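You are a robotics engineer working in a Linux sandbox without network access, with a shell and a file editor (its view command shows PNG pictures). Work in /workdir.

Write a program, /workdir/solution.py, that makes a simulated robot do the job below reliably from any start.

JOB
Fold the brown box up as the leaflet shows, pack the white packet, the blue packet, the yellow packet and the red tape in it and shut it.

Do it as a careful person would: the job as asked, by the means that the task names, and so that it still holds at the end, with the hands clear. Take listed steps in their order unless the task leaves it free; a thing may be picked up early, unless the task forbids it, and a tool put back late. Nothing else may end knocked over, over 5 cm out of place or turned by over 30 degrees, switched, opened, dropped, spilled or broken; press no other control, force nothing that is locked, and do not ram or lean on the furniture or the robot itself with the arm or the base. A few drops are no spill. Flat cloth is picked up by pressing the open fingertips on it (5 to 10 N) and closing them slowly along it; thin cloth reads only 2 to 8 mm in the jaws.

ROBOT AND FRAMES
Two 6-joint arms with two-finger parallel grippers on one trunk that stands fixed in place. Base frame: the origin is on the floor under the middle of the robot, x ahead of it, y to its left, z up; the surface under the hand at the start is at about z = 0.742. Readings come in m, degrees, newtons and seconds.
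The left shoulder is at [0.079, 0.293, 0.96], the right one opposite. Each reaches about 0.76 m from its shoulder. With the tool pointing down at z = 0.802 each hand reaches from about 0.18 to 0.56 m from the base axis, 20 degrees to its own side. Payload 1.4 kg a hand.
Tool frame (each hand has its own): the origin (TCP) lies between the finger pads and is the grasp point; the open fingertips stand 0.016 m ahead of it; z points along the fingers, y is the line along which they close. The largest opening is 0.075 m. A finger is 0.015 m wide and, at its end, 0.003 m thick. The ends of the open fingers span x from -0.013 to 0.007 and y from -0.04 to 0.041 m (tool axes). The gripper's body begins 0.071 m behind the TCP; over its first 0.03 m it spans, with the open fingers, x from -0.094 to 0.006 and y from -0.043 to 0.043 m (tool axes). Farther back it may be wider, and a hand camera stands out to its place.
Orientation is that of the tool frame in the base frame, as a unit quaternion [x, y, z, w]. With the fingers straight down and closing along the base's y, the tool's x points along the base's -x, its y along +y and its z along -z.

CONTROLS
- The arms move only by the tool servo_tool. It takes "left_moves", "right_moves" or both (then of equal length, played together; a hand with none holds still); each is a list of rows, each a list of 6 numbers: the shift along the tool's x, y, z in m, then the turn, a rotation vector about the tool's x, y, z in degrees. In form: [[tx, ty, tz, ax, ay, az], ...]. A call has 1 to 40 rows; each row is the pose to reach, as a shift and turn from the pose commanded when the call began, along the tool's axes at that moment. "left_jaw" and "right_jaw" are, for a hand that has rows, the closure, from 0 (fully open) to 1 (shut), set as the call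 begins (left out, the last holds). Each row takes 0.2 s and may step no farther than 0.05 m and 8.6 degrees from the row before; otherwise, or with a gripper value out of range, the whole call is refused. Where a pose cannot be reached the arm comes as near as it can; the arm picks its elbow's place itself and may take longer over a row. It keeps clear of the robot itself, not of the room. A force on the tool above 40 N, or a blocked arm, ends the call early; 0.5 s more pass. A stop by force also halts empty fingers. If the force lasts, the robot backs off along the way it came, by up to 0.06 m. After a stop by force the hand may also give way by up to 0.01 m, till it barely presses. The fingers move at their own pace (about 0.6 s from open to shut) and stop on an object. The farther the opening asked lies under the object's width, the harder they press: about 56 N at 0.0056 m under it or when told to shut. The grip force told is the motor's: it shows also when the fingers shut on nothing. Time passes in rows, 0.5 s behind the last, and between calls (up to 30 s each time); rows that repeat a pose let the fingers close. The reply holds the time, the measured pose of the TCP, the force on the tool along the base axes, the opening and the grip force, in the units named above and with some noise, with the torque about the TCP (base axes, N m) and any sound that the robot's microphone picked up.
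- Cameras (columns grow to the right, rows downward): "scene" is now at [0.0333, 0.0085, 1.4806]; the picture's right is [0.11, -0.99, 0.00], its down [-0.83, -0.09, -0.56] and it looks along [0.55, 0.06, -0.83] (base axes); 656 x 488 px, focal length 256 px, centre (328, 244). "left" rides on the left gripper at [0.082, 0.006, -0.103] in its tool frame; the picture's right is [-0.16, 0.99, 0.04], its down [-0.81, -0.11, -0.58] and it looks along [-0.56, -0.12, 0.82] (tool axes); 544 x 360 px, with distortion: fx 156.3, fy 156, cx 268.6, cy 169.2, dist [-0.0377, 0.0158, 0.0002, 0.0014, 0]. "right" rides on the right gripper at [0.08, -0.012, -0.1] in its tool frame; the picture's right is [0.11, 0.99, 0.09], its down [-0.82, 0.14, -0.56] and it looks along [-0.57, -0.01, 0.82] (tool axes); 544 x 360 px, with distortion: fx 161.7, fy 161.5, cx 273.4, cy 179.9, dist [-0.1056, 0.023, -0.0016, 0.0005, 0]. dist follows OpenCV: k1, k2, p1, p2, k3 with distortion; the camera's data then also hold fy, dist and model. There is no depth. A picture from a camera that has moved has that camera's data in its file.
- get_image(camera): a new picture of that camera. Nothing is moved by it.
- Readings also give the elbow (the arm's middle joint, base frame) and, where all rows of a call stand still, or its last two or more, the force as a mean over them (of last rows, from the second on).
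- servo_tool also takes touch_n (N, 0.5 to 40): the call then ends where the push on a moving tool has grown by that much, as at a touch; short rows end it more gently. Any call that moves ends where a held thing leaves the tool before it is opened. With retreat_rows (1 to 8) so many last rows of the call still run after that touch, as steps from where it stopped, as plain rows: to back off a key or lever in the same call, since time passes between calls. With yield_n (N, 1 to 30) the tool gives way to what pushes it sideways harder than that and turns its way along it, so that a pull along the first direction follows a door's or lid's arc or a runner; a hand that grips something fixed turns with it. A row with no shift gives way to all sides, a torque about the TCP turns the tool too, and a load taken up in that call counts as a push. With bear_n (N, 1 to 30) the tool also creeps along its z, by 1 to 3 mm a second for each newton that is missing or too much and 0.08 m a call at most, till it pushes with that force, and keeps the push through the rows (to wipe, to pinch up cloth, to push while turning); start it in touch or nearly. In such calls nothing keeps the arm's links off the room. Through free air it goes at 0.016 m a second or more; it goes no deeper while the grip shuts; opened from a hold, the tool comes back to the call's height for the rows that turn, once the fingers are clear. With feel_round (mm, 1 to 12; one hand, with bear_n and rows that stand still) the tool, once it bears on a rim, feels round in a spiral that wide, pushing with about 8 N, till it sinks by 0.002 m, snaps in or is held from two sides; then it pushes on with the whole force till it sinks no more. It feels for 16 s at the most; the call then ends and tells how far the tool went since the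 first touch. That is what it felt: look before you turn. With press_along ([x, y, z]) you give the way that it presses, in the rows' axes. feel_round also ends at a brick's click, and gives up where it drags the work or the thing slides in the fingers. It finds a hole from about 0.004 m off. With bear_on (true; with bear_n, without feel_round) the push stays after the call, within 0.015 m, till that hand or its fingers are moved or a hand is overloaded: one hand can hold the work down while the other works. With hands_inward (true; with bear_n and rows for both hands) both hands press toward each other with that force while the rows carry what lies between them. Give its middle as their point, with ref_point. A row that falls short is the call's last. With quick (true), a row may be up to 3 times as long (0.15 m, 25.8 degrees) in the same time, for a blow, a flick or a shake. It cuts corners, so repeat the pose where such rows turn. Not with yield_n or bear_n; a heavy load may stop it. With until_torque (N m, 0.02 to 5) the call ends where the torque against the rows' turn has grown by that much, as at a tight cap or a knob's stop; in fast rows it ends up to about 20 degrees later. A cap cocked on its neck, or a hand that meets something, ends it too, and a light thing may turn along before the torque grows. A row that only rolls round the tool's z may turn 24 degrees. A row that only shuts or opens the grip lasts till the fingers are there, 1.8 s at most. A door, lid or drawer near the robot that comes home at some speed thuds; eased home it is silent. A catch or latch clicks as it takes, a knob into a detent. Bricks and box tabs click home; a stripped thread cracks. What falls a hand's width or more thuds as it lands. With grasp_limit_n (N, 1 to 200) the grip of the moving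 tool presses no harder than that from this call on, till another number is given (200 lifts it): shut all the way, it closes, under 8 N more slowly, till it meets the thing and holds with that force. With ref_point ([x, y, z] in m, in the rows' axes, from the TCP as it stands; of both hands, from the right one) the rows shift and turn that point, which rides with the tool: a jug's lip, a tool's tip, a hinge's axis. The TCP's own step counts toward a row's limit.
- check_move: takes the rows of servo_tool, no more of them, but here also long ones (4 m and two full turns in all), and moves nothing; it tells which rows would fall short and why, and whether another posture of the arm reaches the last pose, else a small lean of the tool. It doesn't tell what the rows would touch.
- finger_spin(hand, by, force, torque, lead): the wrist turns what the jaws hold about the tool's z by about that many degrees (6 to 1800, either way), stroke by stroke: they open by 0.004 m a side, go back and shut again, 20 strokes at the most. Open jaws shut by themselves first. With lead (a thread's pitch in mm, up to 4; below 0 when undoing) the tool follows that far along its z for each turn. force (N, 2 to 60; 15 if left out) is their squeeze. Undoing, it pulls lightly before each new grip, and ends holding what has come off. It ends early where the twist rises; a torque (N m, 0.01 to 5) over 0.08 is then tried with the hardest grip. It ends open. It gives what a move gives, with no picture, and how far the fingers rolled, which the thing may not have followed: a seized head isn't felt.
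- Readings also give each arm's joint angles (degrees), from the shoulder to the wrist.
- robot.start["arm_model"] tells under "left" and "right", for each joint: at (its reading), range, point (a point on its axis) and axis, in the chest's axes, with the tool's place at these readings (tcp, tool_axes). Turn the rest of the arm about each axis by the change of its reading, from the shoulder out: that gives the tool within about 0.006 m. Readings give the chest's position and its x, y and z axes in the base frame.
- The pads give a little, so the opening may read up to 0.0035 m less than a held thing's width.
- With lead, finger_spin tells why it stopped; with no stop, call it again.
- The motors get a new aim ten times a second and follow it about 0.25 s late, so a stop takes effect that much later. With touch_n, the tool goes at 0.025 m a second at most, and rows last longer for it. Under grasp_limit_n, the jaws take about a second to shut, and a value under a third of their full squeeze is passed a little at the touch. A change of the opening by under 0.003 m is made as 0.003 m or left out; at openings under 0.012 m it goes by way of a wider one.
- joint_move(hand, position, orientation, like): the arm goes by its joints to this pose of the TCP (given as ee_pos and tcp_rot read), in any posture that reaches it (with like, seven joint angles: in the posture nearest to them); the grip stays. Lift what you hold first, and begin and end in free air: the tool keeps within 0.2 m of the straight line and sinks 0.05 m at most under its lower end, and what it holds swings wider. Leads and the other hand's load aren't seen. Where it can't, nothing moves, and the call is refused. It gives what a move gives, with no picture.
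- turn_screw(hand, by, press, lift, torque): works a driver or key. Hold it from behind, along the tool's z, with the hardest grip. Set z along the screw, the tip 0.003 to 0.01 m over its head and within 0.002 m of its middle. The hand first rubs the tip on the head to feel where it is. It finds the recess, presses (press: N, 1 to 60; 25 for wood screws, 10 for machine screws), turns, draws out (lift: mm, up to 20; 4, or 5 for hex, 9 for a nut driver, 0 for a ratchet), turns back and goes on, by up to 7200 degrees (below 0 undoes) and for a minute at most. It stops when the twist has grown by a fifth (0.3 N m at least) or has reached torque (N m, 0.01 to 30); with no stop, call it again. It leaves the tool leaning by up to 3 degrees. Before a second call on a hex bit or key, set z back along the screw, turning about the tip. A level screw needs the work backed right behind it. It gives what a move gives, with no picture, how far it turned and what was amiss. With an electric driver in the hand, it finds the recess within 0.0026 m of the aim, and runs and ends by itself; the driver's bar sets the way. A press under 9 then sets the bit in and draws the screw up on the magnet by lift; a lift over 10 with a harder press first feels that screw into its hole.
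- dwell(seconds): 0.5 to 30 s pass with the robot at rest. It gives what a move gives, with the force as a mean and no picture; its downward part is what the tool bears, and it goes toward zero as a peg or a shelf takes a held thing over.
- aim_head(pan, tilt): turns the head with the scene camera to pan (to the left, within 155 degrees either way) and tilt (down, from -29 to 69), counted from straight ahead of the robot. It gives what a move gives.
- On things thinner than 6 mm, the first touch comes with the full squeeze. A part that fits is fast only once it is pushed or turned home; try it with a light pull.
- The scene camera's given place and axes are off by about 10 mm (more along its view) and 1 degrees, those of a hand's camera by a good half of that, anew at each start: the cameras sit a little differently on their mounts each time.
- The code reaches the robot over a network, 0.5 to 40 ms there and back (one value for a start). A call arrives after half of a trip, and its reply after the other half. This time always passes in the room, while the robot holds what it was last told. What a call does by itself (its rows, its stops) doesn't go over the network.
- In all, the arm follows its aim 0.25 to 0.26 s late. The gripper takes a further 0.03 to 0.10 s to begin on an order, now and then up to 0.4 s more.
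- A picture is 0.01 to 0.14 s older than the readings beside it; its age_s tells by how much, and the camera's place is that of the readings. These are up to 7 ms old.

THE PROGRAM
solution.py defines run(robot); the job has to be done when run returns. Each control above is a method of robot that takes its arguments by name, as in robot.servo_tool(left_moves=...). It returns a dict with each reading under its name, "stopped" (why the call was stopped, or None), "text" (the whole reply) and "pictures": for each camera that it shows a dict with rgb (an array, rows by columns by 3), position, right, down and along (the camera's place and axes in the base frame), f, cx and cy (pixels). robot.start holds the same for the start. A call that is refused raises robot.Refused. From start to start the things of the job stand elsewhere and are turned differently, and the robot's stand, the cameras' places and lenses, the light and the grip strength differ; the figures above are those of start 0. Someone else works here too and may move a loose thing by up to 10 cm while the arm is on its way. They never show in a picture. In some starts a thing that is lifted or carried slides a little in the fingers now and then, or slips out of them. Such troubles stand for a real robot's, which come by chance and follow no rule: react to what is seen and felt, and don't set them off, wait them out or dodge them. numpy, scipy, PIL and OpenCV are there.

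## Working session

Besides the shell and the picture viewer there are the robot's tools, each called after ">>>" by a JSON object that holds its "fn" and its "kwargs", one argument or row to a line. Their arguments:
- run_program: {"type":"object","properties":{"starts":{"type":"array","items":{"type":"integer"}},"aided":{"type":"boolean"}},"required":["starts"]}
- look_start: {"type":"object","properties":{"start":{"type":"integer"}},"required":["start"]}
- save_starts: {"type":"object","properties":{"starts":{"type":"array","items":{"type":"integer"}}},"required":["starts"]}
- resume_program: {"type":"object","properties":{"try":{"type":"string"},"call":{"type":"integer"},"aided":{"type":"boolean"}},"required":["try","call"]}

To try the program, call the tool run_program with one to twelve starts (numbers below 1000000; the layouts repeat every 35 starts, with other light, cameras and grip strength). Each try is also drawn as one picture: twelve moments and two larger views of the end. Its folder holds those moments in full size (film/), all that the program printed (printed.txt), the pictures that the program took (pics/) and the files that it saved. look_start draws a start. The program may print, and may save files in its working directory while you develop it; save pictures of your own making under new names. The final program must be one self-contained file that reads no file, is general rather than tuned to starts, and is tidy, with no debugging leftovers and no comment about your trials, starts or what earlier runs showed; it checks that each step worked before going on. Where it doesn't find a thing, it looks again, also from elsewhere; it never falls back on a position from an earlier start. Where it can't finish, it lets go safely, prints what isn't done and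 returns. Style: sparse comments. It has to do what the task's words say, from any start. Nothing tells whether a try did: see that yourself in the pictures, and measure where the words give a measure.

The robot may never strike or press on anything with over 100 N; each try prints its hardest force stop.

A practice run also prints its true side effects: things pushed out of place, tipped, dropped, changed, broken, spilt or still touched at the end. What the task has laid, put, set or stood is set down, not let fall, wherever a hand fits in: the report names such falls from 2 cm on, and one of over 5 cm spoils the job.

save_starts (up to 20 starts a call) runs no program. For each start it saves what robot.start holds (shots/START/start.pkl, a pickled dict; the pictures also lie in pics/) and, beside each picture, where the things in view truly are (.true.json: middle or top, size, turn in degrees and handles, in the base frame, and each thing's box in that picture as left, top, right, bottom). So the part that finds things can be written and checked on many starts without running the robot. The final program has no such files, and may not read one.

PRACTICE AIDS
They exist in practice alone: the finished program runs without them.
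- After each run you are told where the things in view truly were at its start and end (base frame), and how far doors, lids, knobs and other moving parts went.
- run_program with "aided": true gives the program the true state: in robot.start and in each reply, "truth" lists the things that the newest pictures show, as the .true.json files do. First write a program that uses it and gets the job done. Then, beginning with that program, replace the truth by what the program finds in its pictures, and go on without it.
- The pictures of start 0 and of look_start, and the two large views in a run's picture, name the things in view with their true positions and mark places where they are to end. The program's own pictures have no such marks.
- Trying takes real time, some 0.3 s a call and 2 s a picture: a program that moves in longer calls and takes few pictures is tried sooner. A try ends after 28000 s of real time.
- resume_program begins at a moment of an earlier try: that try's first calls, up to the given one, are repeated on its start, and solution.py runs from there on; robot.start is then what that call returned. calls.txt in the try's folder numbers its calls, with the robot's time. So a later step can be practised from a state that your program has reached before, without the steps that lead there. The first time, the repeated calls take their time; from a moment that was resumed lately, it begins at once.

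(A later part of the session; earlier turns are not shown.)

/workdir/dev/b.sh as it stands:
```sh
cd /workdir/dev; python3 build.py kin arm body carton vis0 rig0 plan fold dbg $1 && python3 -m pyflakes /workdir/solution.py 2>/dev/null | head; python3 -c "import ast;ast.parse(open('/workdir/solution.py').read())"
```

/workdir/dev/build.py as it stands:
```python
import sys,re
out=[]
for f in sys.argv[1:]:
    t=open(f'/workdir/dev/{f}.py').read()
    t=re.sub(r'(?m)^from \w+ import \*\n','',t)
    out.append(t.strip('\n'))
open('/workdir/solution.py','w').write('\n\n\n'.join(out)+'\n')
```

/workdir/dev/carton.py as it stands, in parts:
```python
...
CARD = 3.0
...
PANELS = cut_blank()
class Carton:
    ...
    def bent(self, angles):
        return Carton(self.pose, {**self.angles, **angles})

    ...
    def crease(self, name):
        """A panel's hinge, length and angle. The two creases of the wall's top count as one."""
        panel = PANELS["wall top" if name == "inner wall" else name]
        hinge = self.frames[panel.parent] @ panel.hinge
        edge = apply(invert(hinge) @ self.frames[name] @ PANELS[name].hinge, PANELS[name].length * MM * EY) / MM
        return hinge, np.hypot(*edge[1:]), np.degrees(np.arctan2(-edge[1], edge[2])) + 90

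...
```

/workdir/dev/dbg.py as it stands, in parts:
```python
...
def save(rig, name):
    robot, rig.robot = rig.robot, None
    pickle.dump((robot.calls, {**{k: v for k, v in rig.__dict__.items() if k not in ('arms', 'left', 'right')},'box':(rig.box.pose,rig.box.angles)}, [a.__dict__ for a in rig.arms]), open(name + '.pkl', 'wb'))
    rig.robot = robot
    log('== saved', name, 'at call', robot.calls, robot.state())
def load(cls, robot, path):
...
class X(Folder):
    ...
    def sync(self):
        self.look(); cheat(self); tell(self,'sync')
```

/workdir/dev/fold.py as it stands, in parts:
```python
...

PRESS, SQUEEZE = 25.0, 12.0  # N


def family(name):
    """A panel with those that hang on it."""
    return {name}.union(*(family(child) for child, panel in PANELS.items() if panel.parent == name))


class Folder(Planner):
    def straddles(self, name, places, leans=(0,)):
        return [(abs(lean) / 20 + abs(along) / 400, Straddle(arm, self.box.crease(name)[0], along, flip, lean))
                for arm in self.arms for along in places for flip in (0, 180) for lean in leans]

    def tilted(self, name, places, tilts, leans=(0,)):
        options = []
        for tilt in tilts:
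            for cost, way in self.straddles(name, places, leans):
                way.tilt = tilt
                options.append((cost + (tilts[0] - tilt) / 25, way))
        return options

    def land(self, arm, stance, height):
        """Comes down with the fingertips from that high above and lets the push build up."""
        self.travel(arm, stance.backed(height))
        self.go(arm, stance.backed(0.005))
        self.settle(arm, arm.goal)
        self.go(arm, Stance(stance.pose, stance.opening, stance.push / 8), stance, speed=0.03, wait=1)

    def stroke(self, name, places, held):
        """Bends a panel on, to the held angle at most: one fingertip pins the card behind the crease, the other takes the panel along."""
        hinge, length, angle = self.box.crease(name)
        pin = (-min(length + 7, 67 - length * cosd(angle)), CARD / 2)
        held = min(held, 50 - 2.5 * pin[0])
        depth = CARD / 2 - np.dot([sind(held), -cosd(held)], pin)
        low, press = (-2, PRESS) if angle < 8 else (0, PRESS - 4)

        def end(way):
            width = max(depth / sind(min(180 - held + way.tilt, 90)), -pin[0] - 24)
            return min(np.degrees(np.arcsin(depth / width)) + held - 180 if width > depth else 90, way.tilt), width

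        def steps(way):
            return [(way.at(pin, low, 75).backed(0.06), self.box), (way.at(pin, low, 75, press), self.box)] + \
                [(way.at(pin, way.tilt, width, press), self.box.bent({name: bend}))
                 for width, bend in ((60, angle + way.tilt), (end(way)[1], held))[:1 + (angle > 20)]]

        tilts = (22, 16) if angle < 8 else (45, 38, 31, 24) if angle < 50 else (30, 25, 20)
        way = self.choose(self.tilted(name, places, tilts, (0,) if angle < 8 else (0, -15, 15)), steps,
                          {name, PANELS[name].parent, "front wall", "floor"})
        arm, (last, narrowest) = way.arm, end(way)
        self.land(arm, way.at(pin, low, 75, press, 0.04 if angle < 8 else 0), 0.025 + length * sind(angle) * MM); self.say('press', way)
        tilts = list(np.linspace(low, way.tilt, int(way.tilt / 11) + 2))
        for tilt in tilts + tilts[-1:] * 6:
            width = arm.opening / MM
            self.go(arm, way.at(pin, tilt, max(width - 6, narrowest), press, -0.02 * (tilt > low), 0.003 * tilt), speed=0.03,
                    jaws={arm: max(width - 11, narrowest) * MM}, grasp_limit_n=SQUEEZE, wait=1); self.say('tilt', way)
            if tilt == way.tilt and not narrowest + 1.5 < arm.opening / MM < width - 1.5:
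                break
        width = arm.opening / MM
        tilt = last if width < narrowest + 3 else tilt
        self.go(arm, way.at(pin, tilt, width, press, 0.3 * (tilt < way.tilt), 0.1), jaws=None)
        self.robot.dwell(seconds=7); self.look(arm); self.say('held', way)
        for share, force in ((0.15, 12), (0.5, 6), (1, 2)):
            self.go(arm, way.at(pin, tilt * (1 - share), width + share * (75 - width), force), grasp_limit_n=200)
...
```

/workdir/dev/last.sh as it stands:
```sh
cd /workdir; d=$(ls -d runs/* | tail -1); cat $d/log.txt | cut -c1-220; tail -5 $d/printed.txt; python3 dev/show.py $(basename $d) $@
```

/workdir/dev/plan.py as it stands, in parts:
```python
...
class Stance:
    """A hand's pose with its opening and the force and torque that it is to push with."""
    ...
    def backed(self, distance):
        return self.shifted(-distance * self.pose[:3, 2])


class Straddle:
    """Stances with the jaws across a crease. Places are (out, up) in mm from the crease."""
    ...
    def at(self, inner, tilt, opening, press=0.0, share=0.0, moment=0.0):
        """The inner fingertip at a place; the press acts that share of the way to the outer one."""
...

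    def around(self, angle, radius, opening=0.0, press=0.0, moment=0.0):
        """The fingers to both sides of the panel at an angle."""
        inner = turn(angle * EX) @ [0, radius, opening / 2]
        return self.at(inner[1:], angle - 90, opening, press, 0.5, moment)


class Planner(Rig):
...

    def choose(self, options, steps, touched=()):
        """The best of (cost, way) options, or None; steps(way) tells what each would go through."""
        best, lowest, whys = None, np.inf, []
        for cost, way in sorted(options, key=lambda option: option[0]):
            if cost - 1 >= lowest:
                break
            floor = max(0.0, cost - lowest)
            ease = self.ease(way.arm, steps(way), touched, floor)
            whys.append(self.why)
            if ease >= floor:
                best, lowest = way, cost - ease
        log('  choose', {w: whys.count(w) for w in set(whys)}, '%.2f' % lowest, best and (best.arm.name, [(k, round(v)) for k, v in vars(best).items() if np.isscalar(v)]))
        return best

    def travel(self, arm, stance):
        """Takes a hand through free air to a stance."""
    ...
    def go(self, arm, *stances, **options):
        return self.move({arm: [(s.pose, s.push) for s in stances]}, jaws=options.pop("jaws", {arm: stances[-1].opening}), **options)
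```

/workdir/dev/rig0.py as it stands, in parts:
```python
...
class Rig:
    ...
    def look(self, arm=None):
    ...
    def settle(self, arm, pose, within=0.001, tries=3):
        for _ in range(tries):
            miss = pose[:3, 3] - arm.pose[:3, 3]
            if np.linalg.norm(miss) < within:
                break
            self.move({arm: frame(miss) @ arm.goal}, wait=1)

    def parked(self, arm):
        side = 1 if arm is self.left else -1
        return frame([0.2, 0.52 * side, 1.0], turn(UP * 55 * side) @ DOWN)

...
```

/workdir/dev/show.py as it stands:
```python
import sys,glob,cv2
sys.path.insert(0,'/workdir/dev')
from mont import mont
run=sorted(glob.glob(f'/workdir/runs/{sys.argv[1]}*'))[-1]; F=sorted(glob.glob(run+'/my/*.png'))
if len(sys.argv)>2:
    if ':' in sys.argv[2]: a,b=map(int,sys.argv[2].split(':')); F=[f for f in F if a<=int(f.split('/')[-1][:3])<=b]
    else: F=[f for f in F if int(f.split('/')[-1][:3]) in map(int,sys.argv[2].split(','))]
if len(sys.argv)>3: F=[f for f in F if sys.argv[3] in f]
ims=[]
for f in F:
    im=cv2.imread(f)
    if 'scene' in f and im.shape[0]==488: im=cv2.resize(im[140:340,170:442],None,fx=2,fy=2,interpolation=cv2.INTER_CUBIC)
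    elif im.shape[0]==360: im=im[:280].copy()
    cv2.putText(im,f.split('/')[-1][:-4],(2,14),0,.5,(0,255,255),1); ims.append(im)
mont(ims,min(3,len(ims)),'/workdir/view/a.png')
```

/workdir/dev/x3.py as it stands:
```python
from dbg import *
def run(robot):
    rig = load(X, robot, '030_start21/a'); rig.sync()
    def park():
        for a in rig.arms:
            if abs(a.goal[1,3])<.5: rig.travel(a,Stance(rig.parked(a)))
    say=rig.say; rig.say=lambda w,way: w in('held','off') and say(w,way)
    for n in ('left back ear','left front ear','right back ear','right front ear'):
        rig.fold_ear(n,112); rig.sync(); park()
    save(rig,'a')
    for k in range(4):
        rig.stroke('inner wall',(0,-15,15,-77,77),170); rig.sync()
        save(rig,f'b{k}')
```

>>> {"fn": "resume_program", "kwargs": {
  "try": "030_start21",
  "call": 252,
  "aided": true
}}

```text
start 21: the program crashed; ended at 500 s after 64 calls; force stops 0; side effects: none; picture: runs/033_start21/film.png
truly, at the start (base frame, m): brown box middle [0.386, -0.063, 0.75], turned 173.0 degrees; white packet middle [0.472, 0.172, 0.759], turned 78.0 degrees; brown box inside top [0.386, -0.065, 0.751], turned 173.0 degrees; blue packet middle [0.594, 0.135, 0.759], turned 65.0 degrees; yellow packet middle [0.4, 0.222, 0.758], turned -19.0 degrees; red tape middle [0.324, 0.18, 0.758], turned 21.0 degrees; brown box right side middle [0.27, -0.05, 0.75], turned to 0.0 degrees (shut 90.0, open 0.0); brown box right back ear middle [0.256, -0.171, 0.75], turned to 0.0 degrees (shut 90.0, open 0.0); brown box inner wall middle [0.407, 0.115, 0.75], turned to 0.0 degrees (shut 90.0, open 0.0); brown box wall top middle [0.404, 0.087, 0.75], turned to -0.0 degrees (shut 90.0,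 open 0.0); brown box right front ear middle [0.284, 0.072, 0.75], turned to -0.0 degrees (shut 90.0, open 0.0); brown box back wall middle [0.373, -0.185, 0.75], turned to -0.0 degrees (shut 90.0, open 0.0); brown box front wall middle [0.4, 0.058, 0.75], turned to -0.0 degrees (shut 90.0, open 0.0); small buffing wheel middle [0.301, 0.381, 0.755], turned -74.0 degrees; knurled nut middle [0.372, 0.382, 0.756], turned 108.0 degrees; large buffing wheel middle [0.226, 0.389, 0.755], turned -97.0 degrees
truly, at the end (base frame, m): brown box middle [0.368, -0.064, 0.75], turned 175.0 degrees; white packet middle [0.472, 0.172, 0.759], turned 78.0 degrees; brown box inside top [0.368, -0.066, 0.751], turned 175.0 degrees; blue packet middle [0.594, 0.135, 0.759], turned 65.0 degrees; yellow packet middle [0.4, 0.222, 0.758], turned -19.0 degrees; red tape middle [0.324, 0.183, 0.758], turned 23.0 degrees; polishing case middle [0.211, 0.621, 0.785], turned -91.0 degrees; large buffing wheel middle [0.226, 0.389, 0.755], turned -97.0 degrees; small buffing wheel middle [0.301, 0.381, 0.755], turned -74.0 degrees; brown box lid flap middle [0.339, -0.415, 0.75], turned to 0.0 degrees (shut 90.0, open 0.0); oil bottle middle [0.413, 0.492, 0.786], turned -107.0 degrees; brown polish bar middle [0.396, 0.544, 0.76], turned -87.0 degrees; white polish bar middle [0.39, 0.594, 0.76], turned -89.0 degrees; knurled nut middle [0.372, 0.382, 0.756], turned 108.0 degrees; brown box right lid wing middle [0.241, -0.298, 0.75], turned to 0.0 degrees (shut 90.0, open 0.0); brown box lid middle [0.348, -0.303, 0.75], turned to 0.0 degrees (shut 90.0, open 0.0)
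truly, parts that move: brown box right side turns from 90 (shut) to 0 (open) degrees: 0 at the start, 0 to 81.1 on the way, 80.9 at the end; brown box right back ear turns from 90 (shut) to 0 (open) degrees: 0 at the start, -0.3 to 108.9 on the way, 63.2 at the end; brown box inner wall turns from 90 (shut) to 0 (open) degrees: 0 at the start, 0 to 0 on the way, -0 at the end; brown box wall top turns from 90 (shut) to 0 (open) degrees: -0 at the start, -0 to -0 on the way, -0 at the end; brown box right front ear turns from 90 (shut) to 0 (open) degrees: -0 at the start, -0.7 to 109.5 on the way, 63.7 at the end; brown box back wall turns from 90 (shut) to 0 (open) degrees: -0 at the start, -0.5 to 0.1 on the way, -0 at the end; brown box front wall turns from 90 (shut) to 0 (open) degrees: -0 at the start, -0 to 0.3 on the way, 0.3 at the end; brown box left side turns from 90 (shut) to 0 (open) degrees: 82.2 at the start, 81.7 to 82.3 on the way, 81.9 at the end
Traceback (most recent call last):
  File "solution.py", line 962, in run
    save(rig,'a')
    ~~~~^^^^^^^^^
  File "solution.py", line 912, in save
    pickle.dump((robot.calls, {**{k: v for k, v in rig.__dict__.items() if k not in ('arms', 'left', 'right')},'box':(rig.box.pose,rig.box.angles)}, [a.__dict__ for a in rig.arms]), open(name + '.pkl', 'wb'))
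    ~~~~~~~~~~~^^^^^^^^^^^^^^^^^^^^^^^^^^^^^^^^^^^^^^^^^^^^^^^^^^^^^^^^^^^^^^^^^^^^^^^^^^^^^^^^^^^^^^^^^^^^^^^^^^^^^^^^^^^^^^^^^^^^^^^^^^^^^^^^^^^^^^^^^^^^^^^^^^^^^^^^^^^^^^^^^^^^^^^^^^^^^^^^^^^^^^^^^^^^^^^^^
AttributeError: Can't get local object 'run.<locals>.<lambda>'
```

```bash
bash /workdir/dev/last.sh 0:999 scene
```

```text
253 sync: | box379,-61,750/174/0 Ls=82 Rs=81
  choose {'leaflet': 1, 'reach': 3} -1.00 ('right', [('along', -3), ('flip', 180), ('lean', -90), ('held', 112)])
263 held [-13.1  28.9 -11.1  29.6] r-0.5: r -66.5,80.9,33.1 e1,-1,0 F2,1,-0 o2.1 | box381,-57,750/172/0 LBe=109
266 off [ 0.7 33.5 23.9 23.7] r-0.1: r -73.2,105.3,76.9 e1,0,-1 F4,1,0 o25.2 | box383,-59,750/172/0 LBe=63
267 sync: |
  choose {'reach': 20, 'things': 1} -0.10 ('left', [('along', 3), ('flip', 0), ('lean', 45), ('held', 112)])
280 held [-12.   27.2 -10.   28. ] r-0.4: l -68.1,-82.0,32.5 e1,0,-0 F4,-3,1 o2.1 | box383,-65,750/174/0 LFe=110
283 off [12.  59.5 35.  49.9] r0.0: l -45.7,-116.5,68.3 e-1,-0,-0 F-2,1,-0 o25.0 | box382,-65,750/174/0 LFe=64
284 sync: |
  choose {'reach': 9, 'plate': 1, 'things': 1} -0.70 ('right', [('along', 3), ('flip', 180), ('lean', 75), ('held', 112)])
294 held [-13.   27.4 -11.   28.2] r-0.1: r 68.6,81.0,32.5 e0,-1,-1 F2,2,0 o2.1 | box375,-60,750/177/0 RBe=109
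297 off [ 4.2 42.9 27.4 33.1] r-0.2: r 65.6,108.8,78.7 e1,-0,1 F1,-0,-2 o25.2 | box373,-59,750/177/0 RBe=63
298 sync: |
  choose {'reach': 2, 'plate': 1} -1.00 ('right', [('along', -3), ('flip', 0), ('lean', -90), ('held', 112)])
311 held [-12.6  27.5 -10.6  28.2] r-0.3: r 68.7,-81.4,34.2 e1,0,1 F0,-1,1 o2.1 | box366,-63,750/176/0 RFe=110
314 off [-0.3 33.5 22.9 23.6] r-0.1: r 75.0,-104.3,78.2 e-0,0,0 F1,2,0 o25.2 | box368,-64,750/175/0 RFe=64
315 sync: |
    ~~~~^^^^^^^^^
  File "solution.py", line 912, in save
    pickle.dump((robot.calls, {**{k: v for k, v in rig.__dict__.items() if k not in ('arms', 'left', 'right')},'box':(rig.box.pose,rig.box.angles)}, [a.__dict__ for a in rig.arms]), open(name + '.pkl', 'wb'))
    ~~~~~~~~~~~^^^^^^^^^^^^^^^^^^^^^^^^^^^^^^^^^^^^^^^^^^^^^^^^^^^^^^^^^^^^^^^^^^^^^^^^^^^^^^^^^^^^^^^^^^^^^^^^^^^^^^^^^^^^^^^^^^^^^^^^^^^^^^^^^^^^^^^^^^^^^^^^^^^^^^^^^^^^^^^^^^^^^^^^^^^^^^^^^^^^^^^^^^^^^^^^^
AttributeError: Can't get local object 'run.<locals>.<lambda>'
```

```bash
cd /workdir/dev; sed -i "s/if k not in ('arms', 'left', 'right')}/if k not in ('arms', 'left', 'right','say')}/" dbg.py; sed -i "s/w in('held','off')/w in('held','off','tilt')/" x3.py; bash b.sh x3
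```

```text
(no output)
```

>>> {"fn": "resume_program", "kwargs": {
  "try": "030_start21",
  "call": 252,
  "aided": true
}}

```text
start 21: the program ran to its end; ended at 606 s after 136 calls; force stops 0; side effects: none; picture: runs/034_start21/film.png
truly, at the start (base frame, m): brown box middle [0.386, -0.063, 0.75], turned 173.0 degrees; white packet middle [0.472, 0.172, 0.759], turned 78.0 degrees; brown box inside top [0.386, -0.065, 0.751], turned 173.0 degrees; blue packet middle [0.594, 0.135, 0.759], turned 65.0 degrees; yellow packet middle [0.4, 0.222, 0.758], turned -19.0 degrees; red tape middle [0.324, 0.18, 0.758], turned 21.0 degrees; brown box right side middle [0.27, -0.05, 0.75], turned to 0.0 degrees (shut 90.0, open 0.0); brown box right back ear middle [0.256, -0.171, 0.75], turned to 0.0 degrees (shut 90.0, open 0.0); brown box inner wall middle [0.407, 0.115, 0.75], turned to 0.0 degrees (shut 90.0, open 0.0); brown box wall top middle [0.404, 0.087, 0.75], turned to -0.0 degrees (shut 90.0, open 0.0); brown box right front ear middle [0.284, 0.072, 0.75], turned to -0.0 degrees (shut 90.0, open 0.0); brown box back wall middle [0.373, -0.185, 0.75], turned to -0.0 degrees (shut 90.0, open 0.0); brown box front wall middle [0.4, 0.058, 0.75], turned to -0.0 degrees (shut 90.0, open 0.0); small buffing wheel middle [0.301, 0.381, 0.755], turned -74.0 degrees; knurled nut middle [0.372, 0.382, 0.756], turned 108.0 degrees; large buffing wheel middle [0.226, 0.389, 0.755], turned -97.0 degrees
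truly, at the end (base frame, m): brown box middle [0.371, -0.085, 0.75], turned 176.0 degrees; white packet middle [0.472, 0.172, 0.759], turned 78.0 degrees; brown box inside top [0.371, -0.087, 0.751], turned 176.0 degrees; blue packet middle [0.594, 0.135, 0.759], turned 65.0 degrees; yellow packet middle [0.374, 0.273, 0.758], turned -19.0 degrees; red tape middle [0.324, 0.183, 0.758], turned 23.0 degrees; brown box inner wall middle [0.382, 0.092, 0.76], turned to 24.4 degrees (shut 90.0, open 0.0); brown box wall top middle [0.381, 0.066, 0.75], turned to 0.3 degrees (shut 90.0, open 0.0); brown box front wall middle [0.379, 0.037, 0.75], turned to -0.1 degrees (shut 90.0, open 0.0); brown box right front ear middle [0.308, 0.026, 0.779], turned to 63.4 degrees (shut 90.0, open 0.0); brown box left front ear middle [0.449, 0.021, 0.778], turned to 54.8 degrees (shut 90.0, open 0.0); brown box right side middle [0.276, -0.079, 0.775], turned to 80.8 degrees (shut 90.0, open 0.0); brown box left side middle [0.466, -0.091, 0.775], turned to 82.2 degrees (shut 90.0, open 0.0); knurled nut middle [0.372, 0.382, 0.756], turned 108.0 degrees; brown box right back ear middle [0.294, -0.187, 0.779], turned to 62.1 degrees (shut 90.0, open 0.0); small buffing wheel middle [0.301, 0.381, 0.755], turned -74.0 degrees
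truly, parts that move: brown box right side turns from 90 (shut) to 0 (open) degrees: 0 at the start, 0 to 81.2 on the way, 80.8 at the end; brown box right back ear turns from 90 (shut) to 0 (open) degrees: 0 at the start, -0.3 to 108 on the way, 62.1 at the end; brown box inner wall turns from 90 (shut) to 0 (open) degrees: 0 at the start, 0 to 48.9 on the way, 24.4 at the end; brown box wall top turns from 90 (shut) to 0 (open) degrees: -0 at the start, -0.4 to 14.9 on the way, 0.3 at the end; brown box right front ear turns from 90 (shut) to 0 (open) degrees: -0 at the start, -0.5 to 109.8 on the way, 63.4 at the end; brown box back wall turns from 90 (shut) to 0 (open) degrees: -0 at the start, -0.5 to 0.2 on the way, -0 at the end; brown box front wall turns from 90 (shut) to 0 (open) degrees: -0 at the start, -0.1 to 0.3 on the way, -0.1 at the end; brown box left side turns from 90 (shut) to 0 (open) degrees: 82.2 at the start, 81.8 to 82.6 on the way, 82.2 at the end
```

```bash
bash /workdir/dev/last.sh 316:999 | sed -n '/saved a/,$p'
```

```text
== saved a at call 314 box371,-65,750/177/0 Rw=0 flap=0 lid=0
  choose {'reach': 3, 'things': 2} -0.96 ('left', [('along', -15), ('flip', 0), ('lean', 0), ('tilt', 22)])
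321 tilt [-6.7 -0.2 60.  -2.1] r0.4: l 17.7,-174.4,-0.7 e3,-2,-1 F0,-0,27 o66.8 | box372,-65,750/177/0
322 tilt [-7.9  0.4 58.   7.9] r0.5: l 17.5,-172.7,4.6 e2,-5,-0 F0,-2,28 o66.3 | in=6 top=6
323 tilt [-8.6  0.5 54.8 16.8] r0.4: l 17.5,-170.7,9.0 e2,-4,-0 F1,-2,29 o65.5 | in=11 top=11
324 tilt [-9.6  0.2 49.8 24.6] r0.3: l 17.5,-167.7,12.8 e2,-2,-0 F1,-2,28 o64.2 | in=18 top=15
327 held [-7.6  0.6 51.9 24.6] r0.0: l 16.4,-169.8,13.0 e1,-2,-1 F1,1,26 o64.2 | top=14
331 off [-10.   76.3  64.9  76.3] r-0.0: l 14.7,-174.7,76.7 e-0,0,-0 F0,0,-1 o74.9 | box371,-65,750/177/0 in=5 top=0
332 sync: |
== saved b0 at call 332 box371,-65,750/177/0 LFe=64 Ls=82 RBe=63 RFe=64 Rs=81 fw=-0 in=5 top=0
  choose {'reach': 3, 'things': 2} -0.96 ('left', [('along', -15), ('flip', 0), ('lean', 0), ('tilt', 22)])
339 tilt [-6.4 -0.1 59.9 -1.9] r0.4: l 17.2,-174.5,-1.0 e2,-2,-1 F1,-0,27 o66.3 |
340 tilt [-7.7  0.3 57.4  7.7] r0.5: l 17.3,-172.5,4.0 e2,-5,-1 F2,-2,29 o65.5 | in=12 top=6
341 tilt [-8.2  0.7 53.9 17. ] r0.7: l 17.2,-170.5,8.9 e2,-4,0 F2,-1,28 o64.2 | in=18 top=11
342 tilt [-9.   0.7 48.6 24.6] r0.5: l 17.2,-167.5,12.6 e2,-3,0 F0,-1,28 o62.4 | in=25 top=14
343 tilt [-9.2  0.6 48.3 24.7] r0.8: l 17.2,-167.3,12.7 e2,-3,1 F1,-2,29 o62.4 |
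346 held [-7.5  0.6 50.  24.8] r0.8: l 16.5,-168.9,12.7 e1,-2,-0 F-1,2,25 o62.4 | in=27 top=13
350 off [-9.3 76.4 65.3 76.1] r-0.2: l 14.4,-175.7,76.2 e-1,-0,-0 F1,-0,-0 o74.6 | box371,-66,750/177/0 in=10 top=0
351 sync: |
== saved b1 at call 351 box371,-66,750/177/0 LFe=64 Ls=82 RBe=63 RFe=64 Rs=81 fw=-0 in=10 top=0
  choose {'reach': 45, 'arm': 4, 'things': 3} -0.33 ('left', [('along', -15), ('flip', 0), ('lean', 0), ('tilt', 31)])
356 tilt [-8.3  0.4 59.3  1. ] r0.5: l 16.0,-173.2,0.7 e1,-2,-1 F0,-1,22 o67.6 | box371,-65,750/177/0
357 tilt [-9.5  0.7 55.7 12.8] r0.2: l 15.6,-170.8,6.8 e1,-3,-0 F1,-1,23 o66.3 | in=20 top=5
358 tilt [-10.2   0.9  49.9  24.3] r0.6: l 15.6,-167.5,12.6 e1,-2,0 F-1,-0,24 o64.5 | in=28 top=12
359 tilt [-9.   0.7 40.8 31.5] r0.7: l 16.3,-163.6,16.1 e1,-1,-0 F-2,2,23 o58.5 | box371,-66,750/177/0 in=40
360 tilt [-3.2  0.7 39.9 28.4] r1.8: l 16.3,-166.1,14.5 e1,-6,-0 F-1,-1,21 o51.2 | box371,-70,750/177/0 LFe=63 RBe=62 in=39 top=9
361 tilt [-2.1  0.4 38.9 27.1] r2.2: l 16.4,-166.1,13.8 e1,-10,1 F1,-3,23 o48.9 | box372,-71,750/177/0 LFe=59 in=42 top=5
362 tilt [-2.1  0.4 38.7 27.3] r2.4: l 16.4,-166.0,13.8 e1,-10,1 F1,-3,23 o48.9 |
365 held [-1.8  0.7 39.2 27.3] r2.1: l 16.0,-166.4,14.0 e1,-8,-0 F-4,2,21 o48.9 | box372,-72,750/177/0 LFe=55 in=43 top=2
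369 off [-8.5 75.2 66.4 75.7] r0.4: l 14.1,-176.6,75.5 e-1,-2,-1 F-1,2,-0 o74.9 | box372,-76,750/177/0 in=21 top=0
370 sync: |
== saved b2 at call 370 box372,-76,750/177/0 LFe=55 Ls=82 RBe=62 RFe=64 Rs=81 fw=0 in=21 top=-0
  choose {'reach': 73, 'arm': 10, 'things': 6} -0.12 ('left', [('along', -15), ('flip', 0), ('lean', 0), ('tilt', 24)])
375 tilt [-10.2   0.2  56.9   1. ] r0.7: l 15.5,-171.0,0.6 e1,-2,-1 F1,-1,24 o67.1 | box372,-75,750/177/0
376 tilt [-10.1   0.6  53.6  10.9] r1.1: l 15.1,-169.4,5.8 e0,-5,0 F-0,-0,23 o64.5 | in=31 top=3
377 tilt [-10.4   0.7  49.1  18.4] r0.6: l 15.3,-167.0,9.5 e0,-4,-0 F1,-0,24 o62.1 | in=38 top=6
378 tilt [-9.6  0.5 42.6 25.1] r1.3: l 15.7,-164.2,12.8 e1,-4,-0 F1,-2,23 o57.7 | in=48 top=9
379 tilt [-7.9  0.6 42.7 25. ] r1.7: l 15.9,-165.1,12.8 e1,-7,1 F-0,-1,23 o56.2 | in=49 top=8
380 tilt [-8.   0.6 42.6 25. ] r1.7: l 15.9,-165.0,12.8 e1,-7,1 F-0,-2,24 o56.2 |
383 held [-3.1  0.7 42.7 23.1] r2.1: l 15.4,-167.5,11.9 e0,-7,-1 F2,-2,22 o51.0 | box372,-80,750/176/0 LBe=62 RFe=63 in=48 top=3
387 off [-10.7  76.3  63.9  76.3] r0.0: l 13.7,-174.3,76.3 e-1,-2,-0 F-0,-0,-0 o74.6 | box371,-85,750/176/0 in=24 top=0
388 sync: |
== saved b3 at call 388 box371,-85,750/176/0 LFe=55 Ls=82 RBe=62 RFe=63 Rs=81 fw=-0 in=24 top=0
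```

```bash
cd /workdir/dev
python3 - <<'E'
s=open('plan.py').read()
s=s.replace('''    def around(self''','''    def on(self, box, name):
        """The same way of holding, taken from a panel as it stands."""
        return Straddle(self.arm, box.frames[name] @ PANELS[name].hinge, self.along, self.flip, self.lean)

    def around(self''')
open('plan.py','w').write(s)
s=open('fold.py').read()
s=s.replace("low, press = (-2, PRESS) if angle < 8 else (0, PRESS - 4)","low, press, squeeze = (-2, 25, 12) if angle < 4 else (0, 19, 8)").replace("grasp_limit_n=SQUEEZE","grasp_limit_n=squeeze").replace("angle < 8","angle < 4")
s=s.replace("PRESS, SQUEEZE = 25.0, 12.0  # N\n\n","")
s=s.replace("abs(lean) / 20 + abs(along) / 400","abs(lean) / 60 + abs(along) / 400").replace("else (0, -15, 15)","else (0, -12, 12, -24, 24)")
s+='''
    def pin_floor(self):
        """The right hand holds the box down at the back of its floor."""
        def steps(way):
            stance = way.at((-48, CARD / 2 + 1), way.tilt, 0, 14)
            return [(stance.backed(0.09), self.box), (stance, self.box)]

        way = self.choose(self.tilted("back wall", (0, -20, 20), (-25, -35)), steps, {"floor"}, self.right)
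        self.land(self.right, steps(way)[1][0], 0.09)
        return steps(way)[0][0]

    def raise_front(self):
        angle = max(self.box.crease("inner wall")[2], 45)

        def steps(way):
            boxes = [self.box.bent({"front wall": wall, "wall top": fold * wall / 180, "inner wall": fold * (1 - wall / 180)})
                     for wall, fold in np.linspace([0, angle], [90, way.tilt], 9)]
            grip = way.on(boxes[0], "inner wall").around(0, 30, 30)
            return [(grip.backed(0.035), self.box), (grip, self.box)] + [(way.on(box, "inner wall").around(0, 30), box) for box in boxes]

        way = self.choose(self.tilted("inner wall", (0, -30, 30), (30, 15, 0), (0, -15, 15, -30, 30)), steps, family("front wall"), self.left)
        arm, path = way.arm, [stance for stance, _ in steps(way)]
        self.travel(arm, path[0])
        self.go(arm, path[1])
        self.settle(arm, arm.goal)
        self.go(arm, path[2], wait=2); self.say('pinch', way)
        for stance in path[3:]:
            self.go(arm, stance); self.say('lift', way)
        self.robot.dwell(seconds=7); self.look(arm); self.look(self.right); self.say('held', way)
        self.go(arm, Stance(path[-1].pose, 0.05), wait=2); self.say('open', way)
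        self.go(arm, Stance(path[-1].pose, 0.05).backed(0.04)); self.say('off', way); self.look(self.right)

    def roll_front(self):
        """Pushes the inner wall over with one finger, irons it down and squeezes the double wall."""
        def path(way):
            points = [((45, 92), 50), ((0, 92), 50), ((-22, 82), 50), ((-36, 66), 50), ((-42, 52), 52), ((-36, 34), 42),
                      ((-26, 24), 30), ((-16, 20), 19), ((-8.1, 18), 9.6)]
            return [way.at(point, way.tilt if point[1] > 60 else 0, opening) for point, opening in points]

        def steps(way):
            return [(stance, self.box.bent({"front wall": 90, "wall top": 90, "inner wall": 0})) for stance in path(way)]

        way = self.choose(self.tilted("front wall", (0,), (0,), (0, -15, 15, -30, 30, -40, 40)), steps, family("front wall"), self.left)
        arm, stances = way.arm, path(way)
        self.travel(arm, way.at((75, 92), 0, 50))
        for stance in stances:
            self.go(arm, stance, speed=0.04, grasp_limit_n=15); self.say('roll', way); self.look(self.right)
        self.go(arm, stance, jaws={arm: 0}, wait=10); self.say('squeeze', way); self.look(self.right)
        self.go(arm, way.at((-8.1, 18), 0, 9.6, 10, 0.5), jaws=None, wait=10); self.say('push', way); self.look(self.right)
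        self.go(arm, stance, jaws={arm: 0}, grasp_limit_n=200, wait=10); self.say('hard', way); self.look(self.right)
        self.go(arm, Stance(stance.pose, 0.03), wait=3); self.say('open', way)
        self.go(arm, Stance(stance.pose, 0.03).backed(0.06)); self.say('off', way); self.look(self.right)
'''
open('fold.py','w').write(s)
s=open('plan.py').read()
s=s.replace("def choose(self, options, steps, touched=()):","def choose(self, options, steps, touched=(), arm=None):").replace("sorted(options, key","sorted((option for option in options if arm in (None, option[1].arm)), key")
open('plan.py','w').write(s)
E
cat >> dbg.py <<'E'
    def park(rig):
        for a in rig.arms:
            if abs(a.goal[1,3])<.5: rig.travel(a,Stance(rig.parked(a)))
E
cat > x3.py <<'E'
from dbg import *
def run(robot):
    rig = load(X, robot, '034_start21/a'); rig.sync()
    say=rig.say; rig.say=lambda w,way: w in('held','off') and say(w,way)
    for k in range(5):
        if rig.box.crease('inner wall')[2]>36: break
        rig.stroke('inner wall',(0,-15,15,-77,77),100); rig.sync()
    rig.say=say
    save(rig,'b')
    up=rig.pin_floor()
    rig.raise_front(); rig.sync(); save(rig,'c')
    rig.roll_front(); rig.go(rig.right,up); rig.sync(); save(rig,'d')
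E
bash b.sh x3
```

```text
(no output)
```

>>> {"fn": "resume_program", "kwargs": {
  "try": "034_start21",
  "call": 314,
  "aided": true
}}

```text
start 21: the program ran to its end; ended at 637 s after 94 calls; force stops 0; side effects: kit box is still touched; picture: runs/035_start21/film.png
truly, at the start (base frame, m): brown box middle [0.386, -0.063, 0.75], turned 173.0 degrees; white packet middle [0.472, 0.172, 0.759], turned 78.0 degrees; brown box inside top [0.386, -0.065, 0.751], turned 173.0 degrees; blue packet middle [0.594, 0.135, 0.759], turned 65.0 degrees; yellow packet middle [0.4, 0.222, 0.758], turned -19.0 degrees; red tape middle [0.324, 0.18, 0.758], turned 21.0 degrees; brown box right side middle [0.27, -0.05, 0.75], turned to 0.0 degrees (shut 90.0, open 0.0); brown box right back ear middle [0.256, -0.171, 0.75], turned to 0.0 degrees (shut 90.0, open 0.0); brown box inner wall middle [0.407, 0.115, 0.75], turned to 0.0 degrees (shut 90.0, open 0.0); brown box wall top middle [0.404, 0.087, 0.75], turned to -0.0 degrees (shut 90.0, open 0.0); brown box right front ear middle [0.284, 0.072, 0.75], turned to -0.0 degrees (shut 90.0, open 0.0); brown box back wall middle [0.373, -0.185, 0.75], turned to -0.0 degrees (shut 90.0, open 0.0); brown box front wall middle [0.4, 0.058, 0.75], turned to -0.0 degrees (shut 90.0, open 0.0); small buffing wheel middle [0.301, 0.381, 0.755], turned -74.0 degrees; knurled nut middle [0.372, 0.382, 0.756], turned 108.0 degrees; large buffing wheel middle [0.226, 0.389, 0.755], turned -97.0 degrees
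truly, at the end (base frame, m): brown box middle [0.37, -0.079, 0.75], turned 177.0 degrees; white packet middle [0.472, 0.172, 0.759], turned 78.0 degrees; brown box inside top [0.37, -0.081, 0.751], turned 177.0 degrees; blue packet middle [0.594, 0.135, 0.759], turned 65.0 degrees; yellow packet middle [0.374, 0.273, 0.758], turned -19.0 degrees; red tape middle [0.324, 0.183, 0.758], turned 23.0 degrees; brown box inner wall middle [0.378, 0.058, 0.812], turned to 52.0 degrees (shut 90.0, open 0.0); brown box back wall middle [0.364, -0.202, 0.75], turned to 0.0 degrees (shut 90.0, open 0.0); brown box wall top middle [0.378, 0.059, 0.785], turned to 7.0 degrees (shut 90.0, open 0.0); brown box right back ear middle [0.289, -0.182, 0.782], turned to 62.1 degrees (shut 90.0, open 0.0); brown box front wall middle [0.377, 0.037, 0.766], turned to 39.1 degrees (shut 90.0, open 0.0); brown box right front ear middle [0.302, 0.03, 0.783], turned to 65.5 degrees (shut 90.0, open 0.0); brown box left front ear middle [0.45, 0.022, 0.783], turned to 65.6 degrees (shut 90.0, open 0.0); brown box right side middle [0.271, -0.074, 0.774], turned to 71.4 degrees (shut 90.0, open 0.0); brown box left back ear middle [0.44, -0.19, 0.782], turned to 62.4 degrees (shut 90.0, open 0.0); brown box left side middle [0.47, -0.085, 0.774], turned to 71.6 degrees (shut 90.0, open 0.0)
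truly, parts that move: brown box right side turns from 90 (shut) to 0 (open) degrees: 0 at the start, 0 to 81.2 on the way, 71.4 at the end; brown box right back ear turns from 90 (shut) to 0 (open) degrees: 0 at the start, -0.3 to 108 on the way, 62.1 at the end; brown box inner wall turns from 90 (shut) to 0 (open) degrees: 0 at the start, 0 to 102.5 on the way, 52 at the end; brown box wall top turns from 90 (shut) to 0 (open) degrees: -0 at the start, -0 to 21 on the way, 7 at the end; brown box right front ear turns from 90 (shut) to 0 (open) degrees: -0 at the start, -0.5 to 109.8 on the way, 65.5 at the end; brown box back wall turns from 90 (shut) to 0 (open) degrees: -0 at the start, -0.5 to 1.3 on the way, 0 at the end; brown box front wall turns from 90 (shut) to 0 (open) degrees: -0 at the start, -2.1 to 71.6 on the way, 39.1 at the end; brown box left side turns from 90 (shut) to 0 (open) degrees: 82.2 at the start, 71.6 to 82.6 on the way, 71.6 at the end
```

```bash
bash /workdir/dev/last.sh 316:999 right
```

```text
315 sync: | box371,-65,750/177/0
  choose {'things': 2, 'reach': 3} -0.96 ('left', [('along', -15), ('flip', 0), ('lean', 0), ('tilt', 22)])
325 held [-8.7  0.5 51.6 24.9] r0.0: l 15.4,-169.1,13.1 e0,-1,-1 F-0,0,26 o65.0 | box372,-65,750/177/0 LBe=63 LFe=64 Ls=82 RBe=63 RFe=64 Rs=81 in=16 top=16
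329 off [-9.2 76.1 65.7 76.3] r0.1: l 14.0,-175.5,76.6 e-1,-0,-0 F0,1,0 o74.9 | box371,-65,750/177/0 in=3 top=4
330 sync: |
  choose {'arm': 15, 'things': 8, 'reach': 82} -0.52 ('left', [('along', 0), ('flip', 0), ('lean', -12), ('tilt', 38)])
345 held [-1.1  2.  37.2 33.9] r1.8: l 4.7,-165.7,17.9 e5,-9,-1 F-0,-0,18 o49.9 | box371,-69,750/177/0 RBe=62 in=32 top=17
349 off [-9.  75.9 65.6 76.6] r0.5: l 14.0,-176.0,76.3 e-2,-1,-0 F-3,0,-1 o74.6 | box371,-70,750/177/0 in=14 top=5
350 sync: |
  choose {'arm': 14, 'things': 7, 'reach': 84} -0.52 ('left', [('along', 0), ('flip', 0), ('lean', -12), ('tilt', 38)])
364 held [-4.8  1.8 33.5 33.8] r1.9: l 6.1,-162.0,17.7 e6,-8,-0 F-2,1,20 o49.9 | box371,-76,750/177/0 LBe=62 LFe=63 RFe=63 in=51 top=10
368 off [-11.9  76.3  63.   76.6] r0.3: l 14.3,-173.4,76.3 e-1,-1,0 F3,-2,-0 o74.9 | box371,-79,750/177/0 fw=-1 in=25 top=5
369 sync: |
  choose {'arm': 23, 'things': 7, 'reach': 102} -0.42 ('left', [('along', -15), ('flip', 0), ('lean', -12), ('tilt', 38)])
384 held [-9.9  1.7  4.2 13.2] r1.2: l 19.1,-145.0,6.6 e4,-8,-1 F-0,-2,20 o18.2 | fw=0 in=102 top=20
388 off [-15.9  76.3  59.   76.8] r0.4: l 29.8,-170.6,75.2 e-1,-0,0 F-0,-0,-1 o74.9 | box371,-80,750/177/0 in=60 top=8
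389 sync: |
== saved b at call 389 box371,-80,750/177/0 LBe=62 LFe=63 Ls=82 RBe=62 RFe=63 Rs=81 fw=-0 in=60 top=8
  choose {'things': 6, 'reach': 6} -0.18 ('right', [('along', 20), ('flip', 180), ('lean', 0), ('tilt', -25)])
  choose {'arm': 4, 'reach': 33} -0.15 ('left', [('along', 0), ('flip', 0), ('lean', -15), ('tilt', 15)])
396 pinch [21.4 27.7 23.3 26.7] r0.1: l -0.9,-170.1,27.2 e-1,-1,-1 F-0,-1,-0 o2.1 | in=56 top=6
397 lift [18.3 37.7 20.2 36.9] r0.6: l -0.6,-166.9,37.3 e-1,-1,-4 F-2,2,-4 o2.1 | box370,-79,750/177/0 fw=8 in=53
398 lift [13.7 46.7 15.7 46.1] r1.0: l -0.0,-162.4,46.4 e-0,-3,-7 F3,-1,-4 o2.1 | fw=15 in=51 top=7
399 lift [ 8.3 55.7 10.3 55.3] r1.9: l 0.4,-157.0,55.5 e0,-6,-8 F1,-2,-3 o2.1 | box370,-79,752/177/1 bw=1 fw=21 in=50
400 lift [ 1.1 63.4  3.2 63.3] r2.6: l 0.1,-149.8,63.4 e0,-10,-10 F1,-0,-5 o2.1 | LFe=65 Ls=78 RFe=65 Rs=78 fw=29 in=49 top=8
401 lift [-7.  70.2 -4.9 70.3] r3.3: l 0.3,-141.7,70.3 e0,-13,-10 F3,-4,-4 o2.1 | LFe=67 Ls=75 RFe=67 Rs=75 fw=37 in=47
402 lift [-17.6  77.6 -15.5  77.9] r4.1: l 0.4,-131.2,77.8 e0,-16,-8 F4,-4,-3 o2.1 | LFe=71 Ls=72 RFe=71 Rs=72 fw=47 in=43
403 lift [-28.9  82.3 -26.8  82.8] r4.8: l 0.4,-119.8,82.5 e0,-18,-6 F5,-6,-2 o2.1 | LFe=76 RFe=76 Rs=71 fw=57 in=40 top=7
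404 lift [-43.7  83.8 -41.7  84.6] r4.9: l 0.7,-105.0,84.2 e1,-18,-4 F5,-7,-3 o2.1 | box370,-79,751/177/0 LFe=82 RFe=82 bw=0 fw=71 in=34 top=6
407 held [-43.7  83.8 -41.7  84.6] r4.9: l 0.7,-105.0,84.2 e1,-18,-4 F5,-7,-3 o2.1 | LFe=83 RFe=83 fw=72 in=33 top=5
  # 408 servo_tool  ["left hand out of reach, approached as far as the arm can: row 1 (row 1: the arm can't take that pose from this posture; short by 0.0 m and 6.0 degrees)"]
```

```bash
cd /workdir; tail -6 runs/035_start21/calls.txt | cut -c1-400; python3 - <<'E'
import pickle,numpy as np
np.set_printoptions(precision=1,suppress=True)
for t in pickle.load(open('runs/035_start21/track.pkl','rb'))[-4:]: print(t[0],t[1],t[2][-1],t[3],t[4])
E
```

```text
403 626.8 s servo_tool
404 627.5 s servo_tool
405 635.0 s dwell
406 635.0 s get_image
407 635.0 s get_image
408 636.9 s servo_tool
402 left [ 42.   37.2  84.7  52.  104.8  38.8] [ 41.6  37.5  85.9  52.4 107.8  37.5] [-4.   4.1 -3.1]
403 left [ 45.1  42.9  74.6  60.5 109.3  41.5] [ 44.7  43.3  75.6  61.7 112.7  40.3] [-4.6  6.  -2.4]
404 left [ 47.9  50.2  62.4  70.1 113.4  44.2] [ 47.7  50.8  63.   71.9 116.6  43.1] [-4.9  7.3 -2.6]
408 left [ 47.9  50.2  62.4  70.1 113.4  44.2] [ 47.5  51.4  63.   72.5 118.1  43.2] [-0.5  0.8 -0.4]
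```

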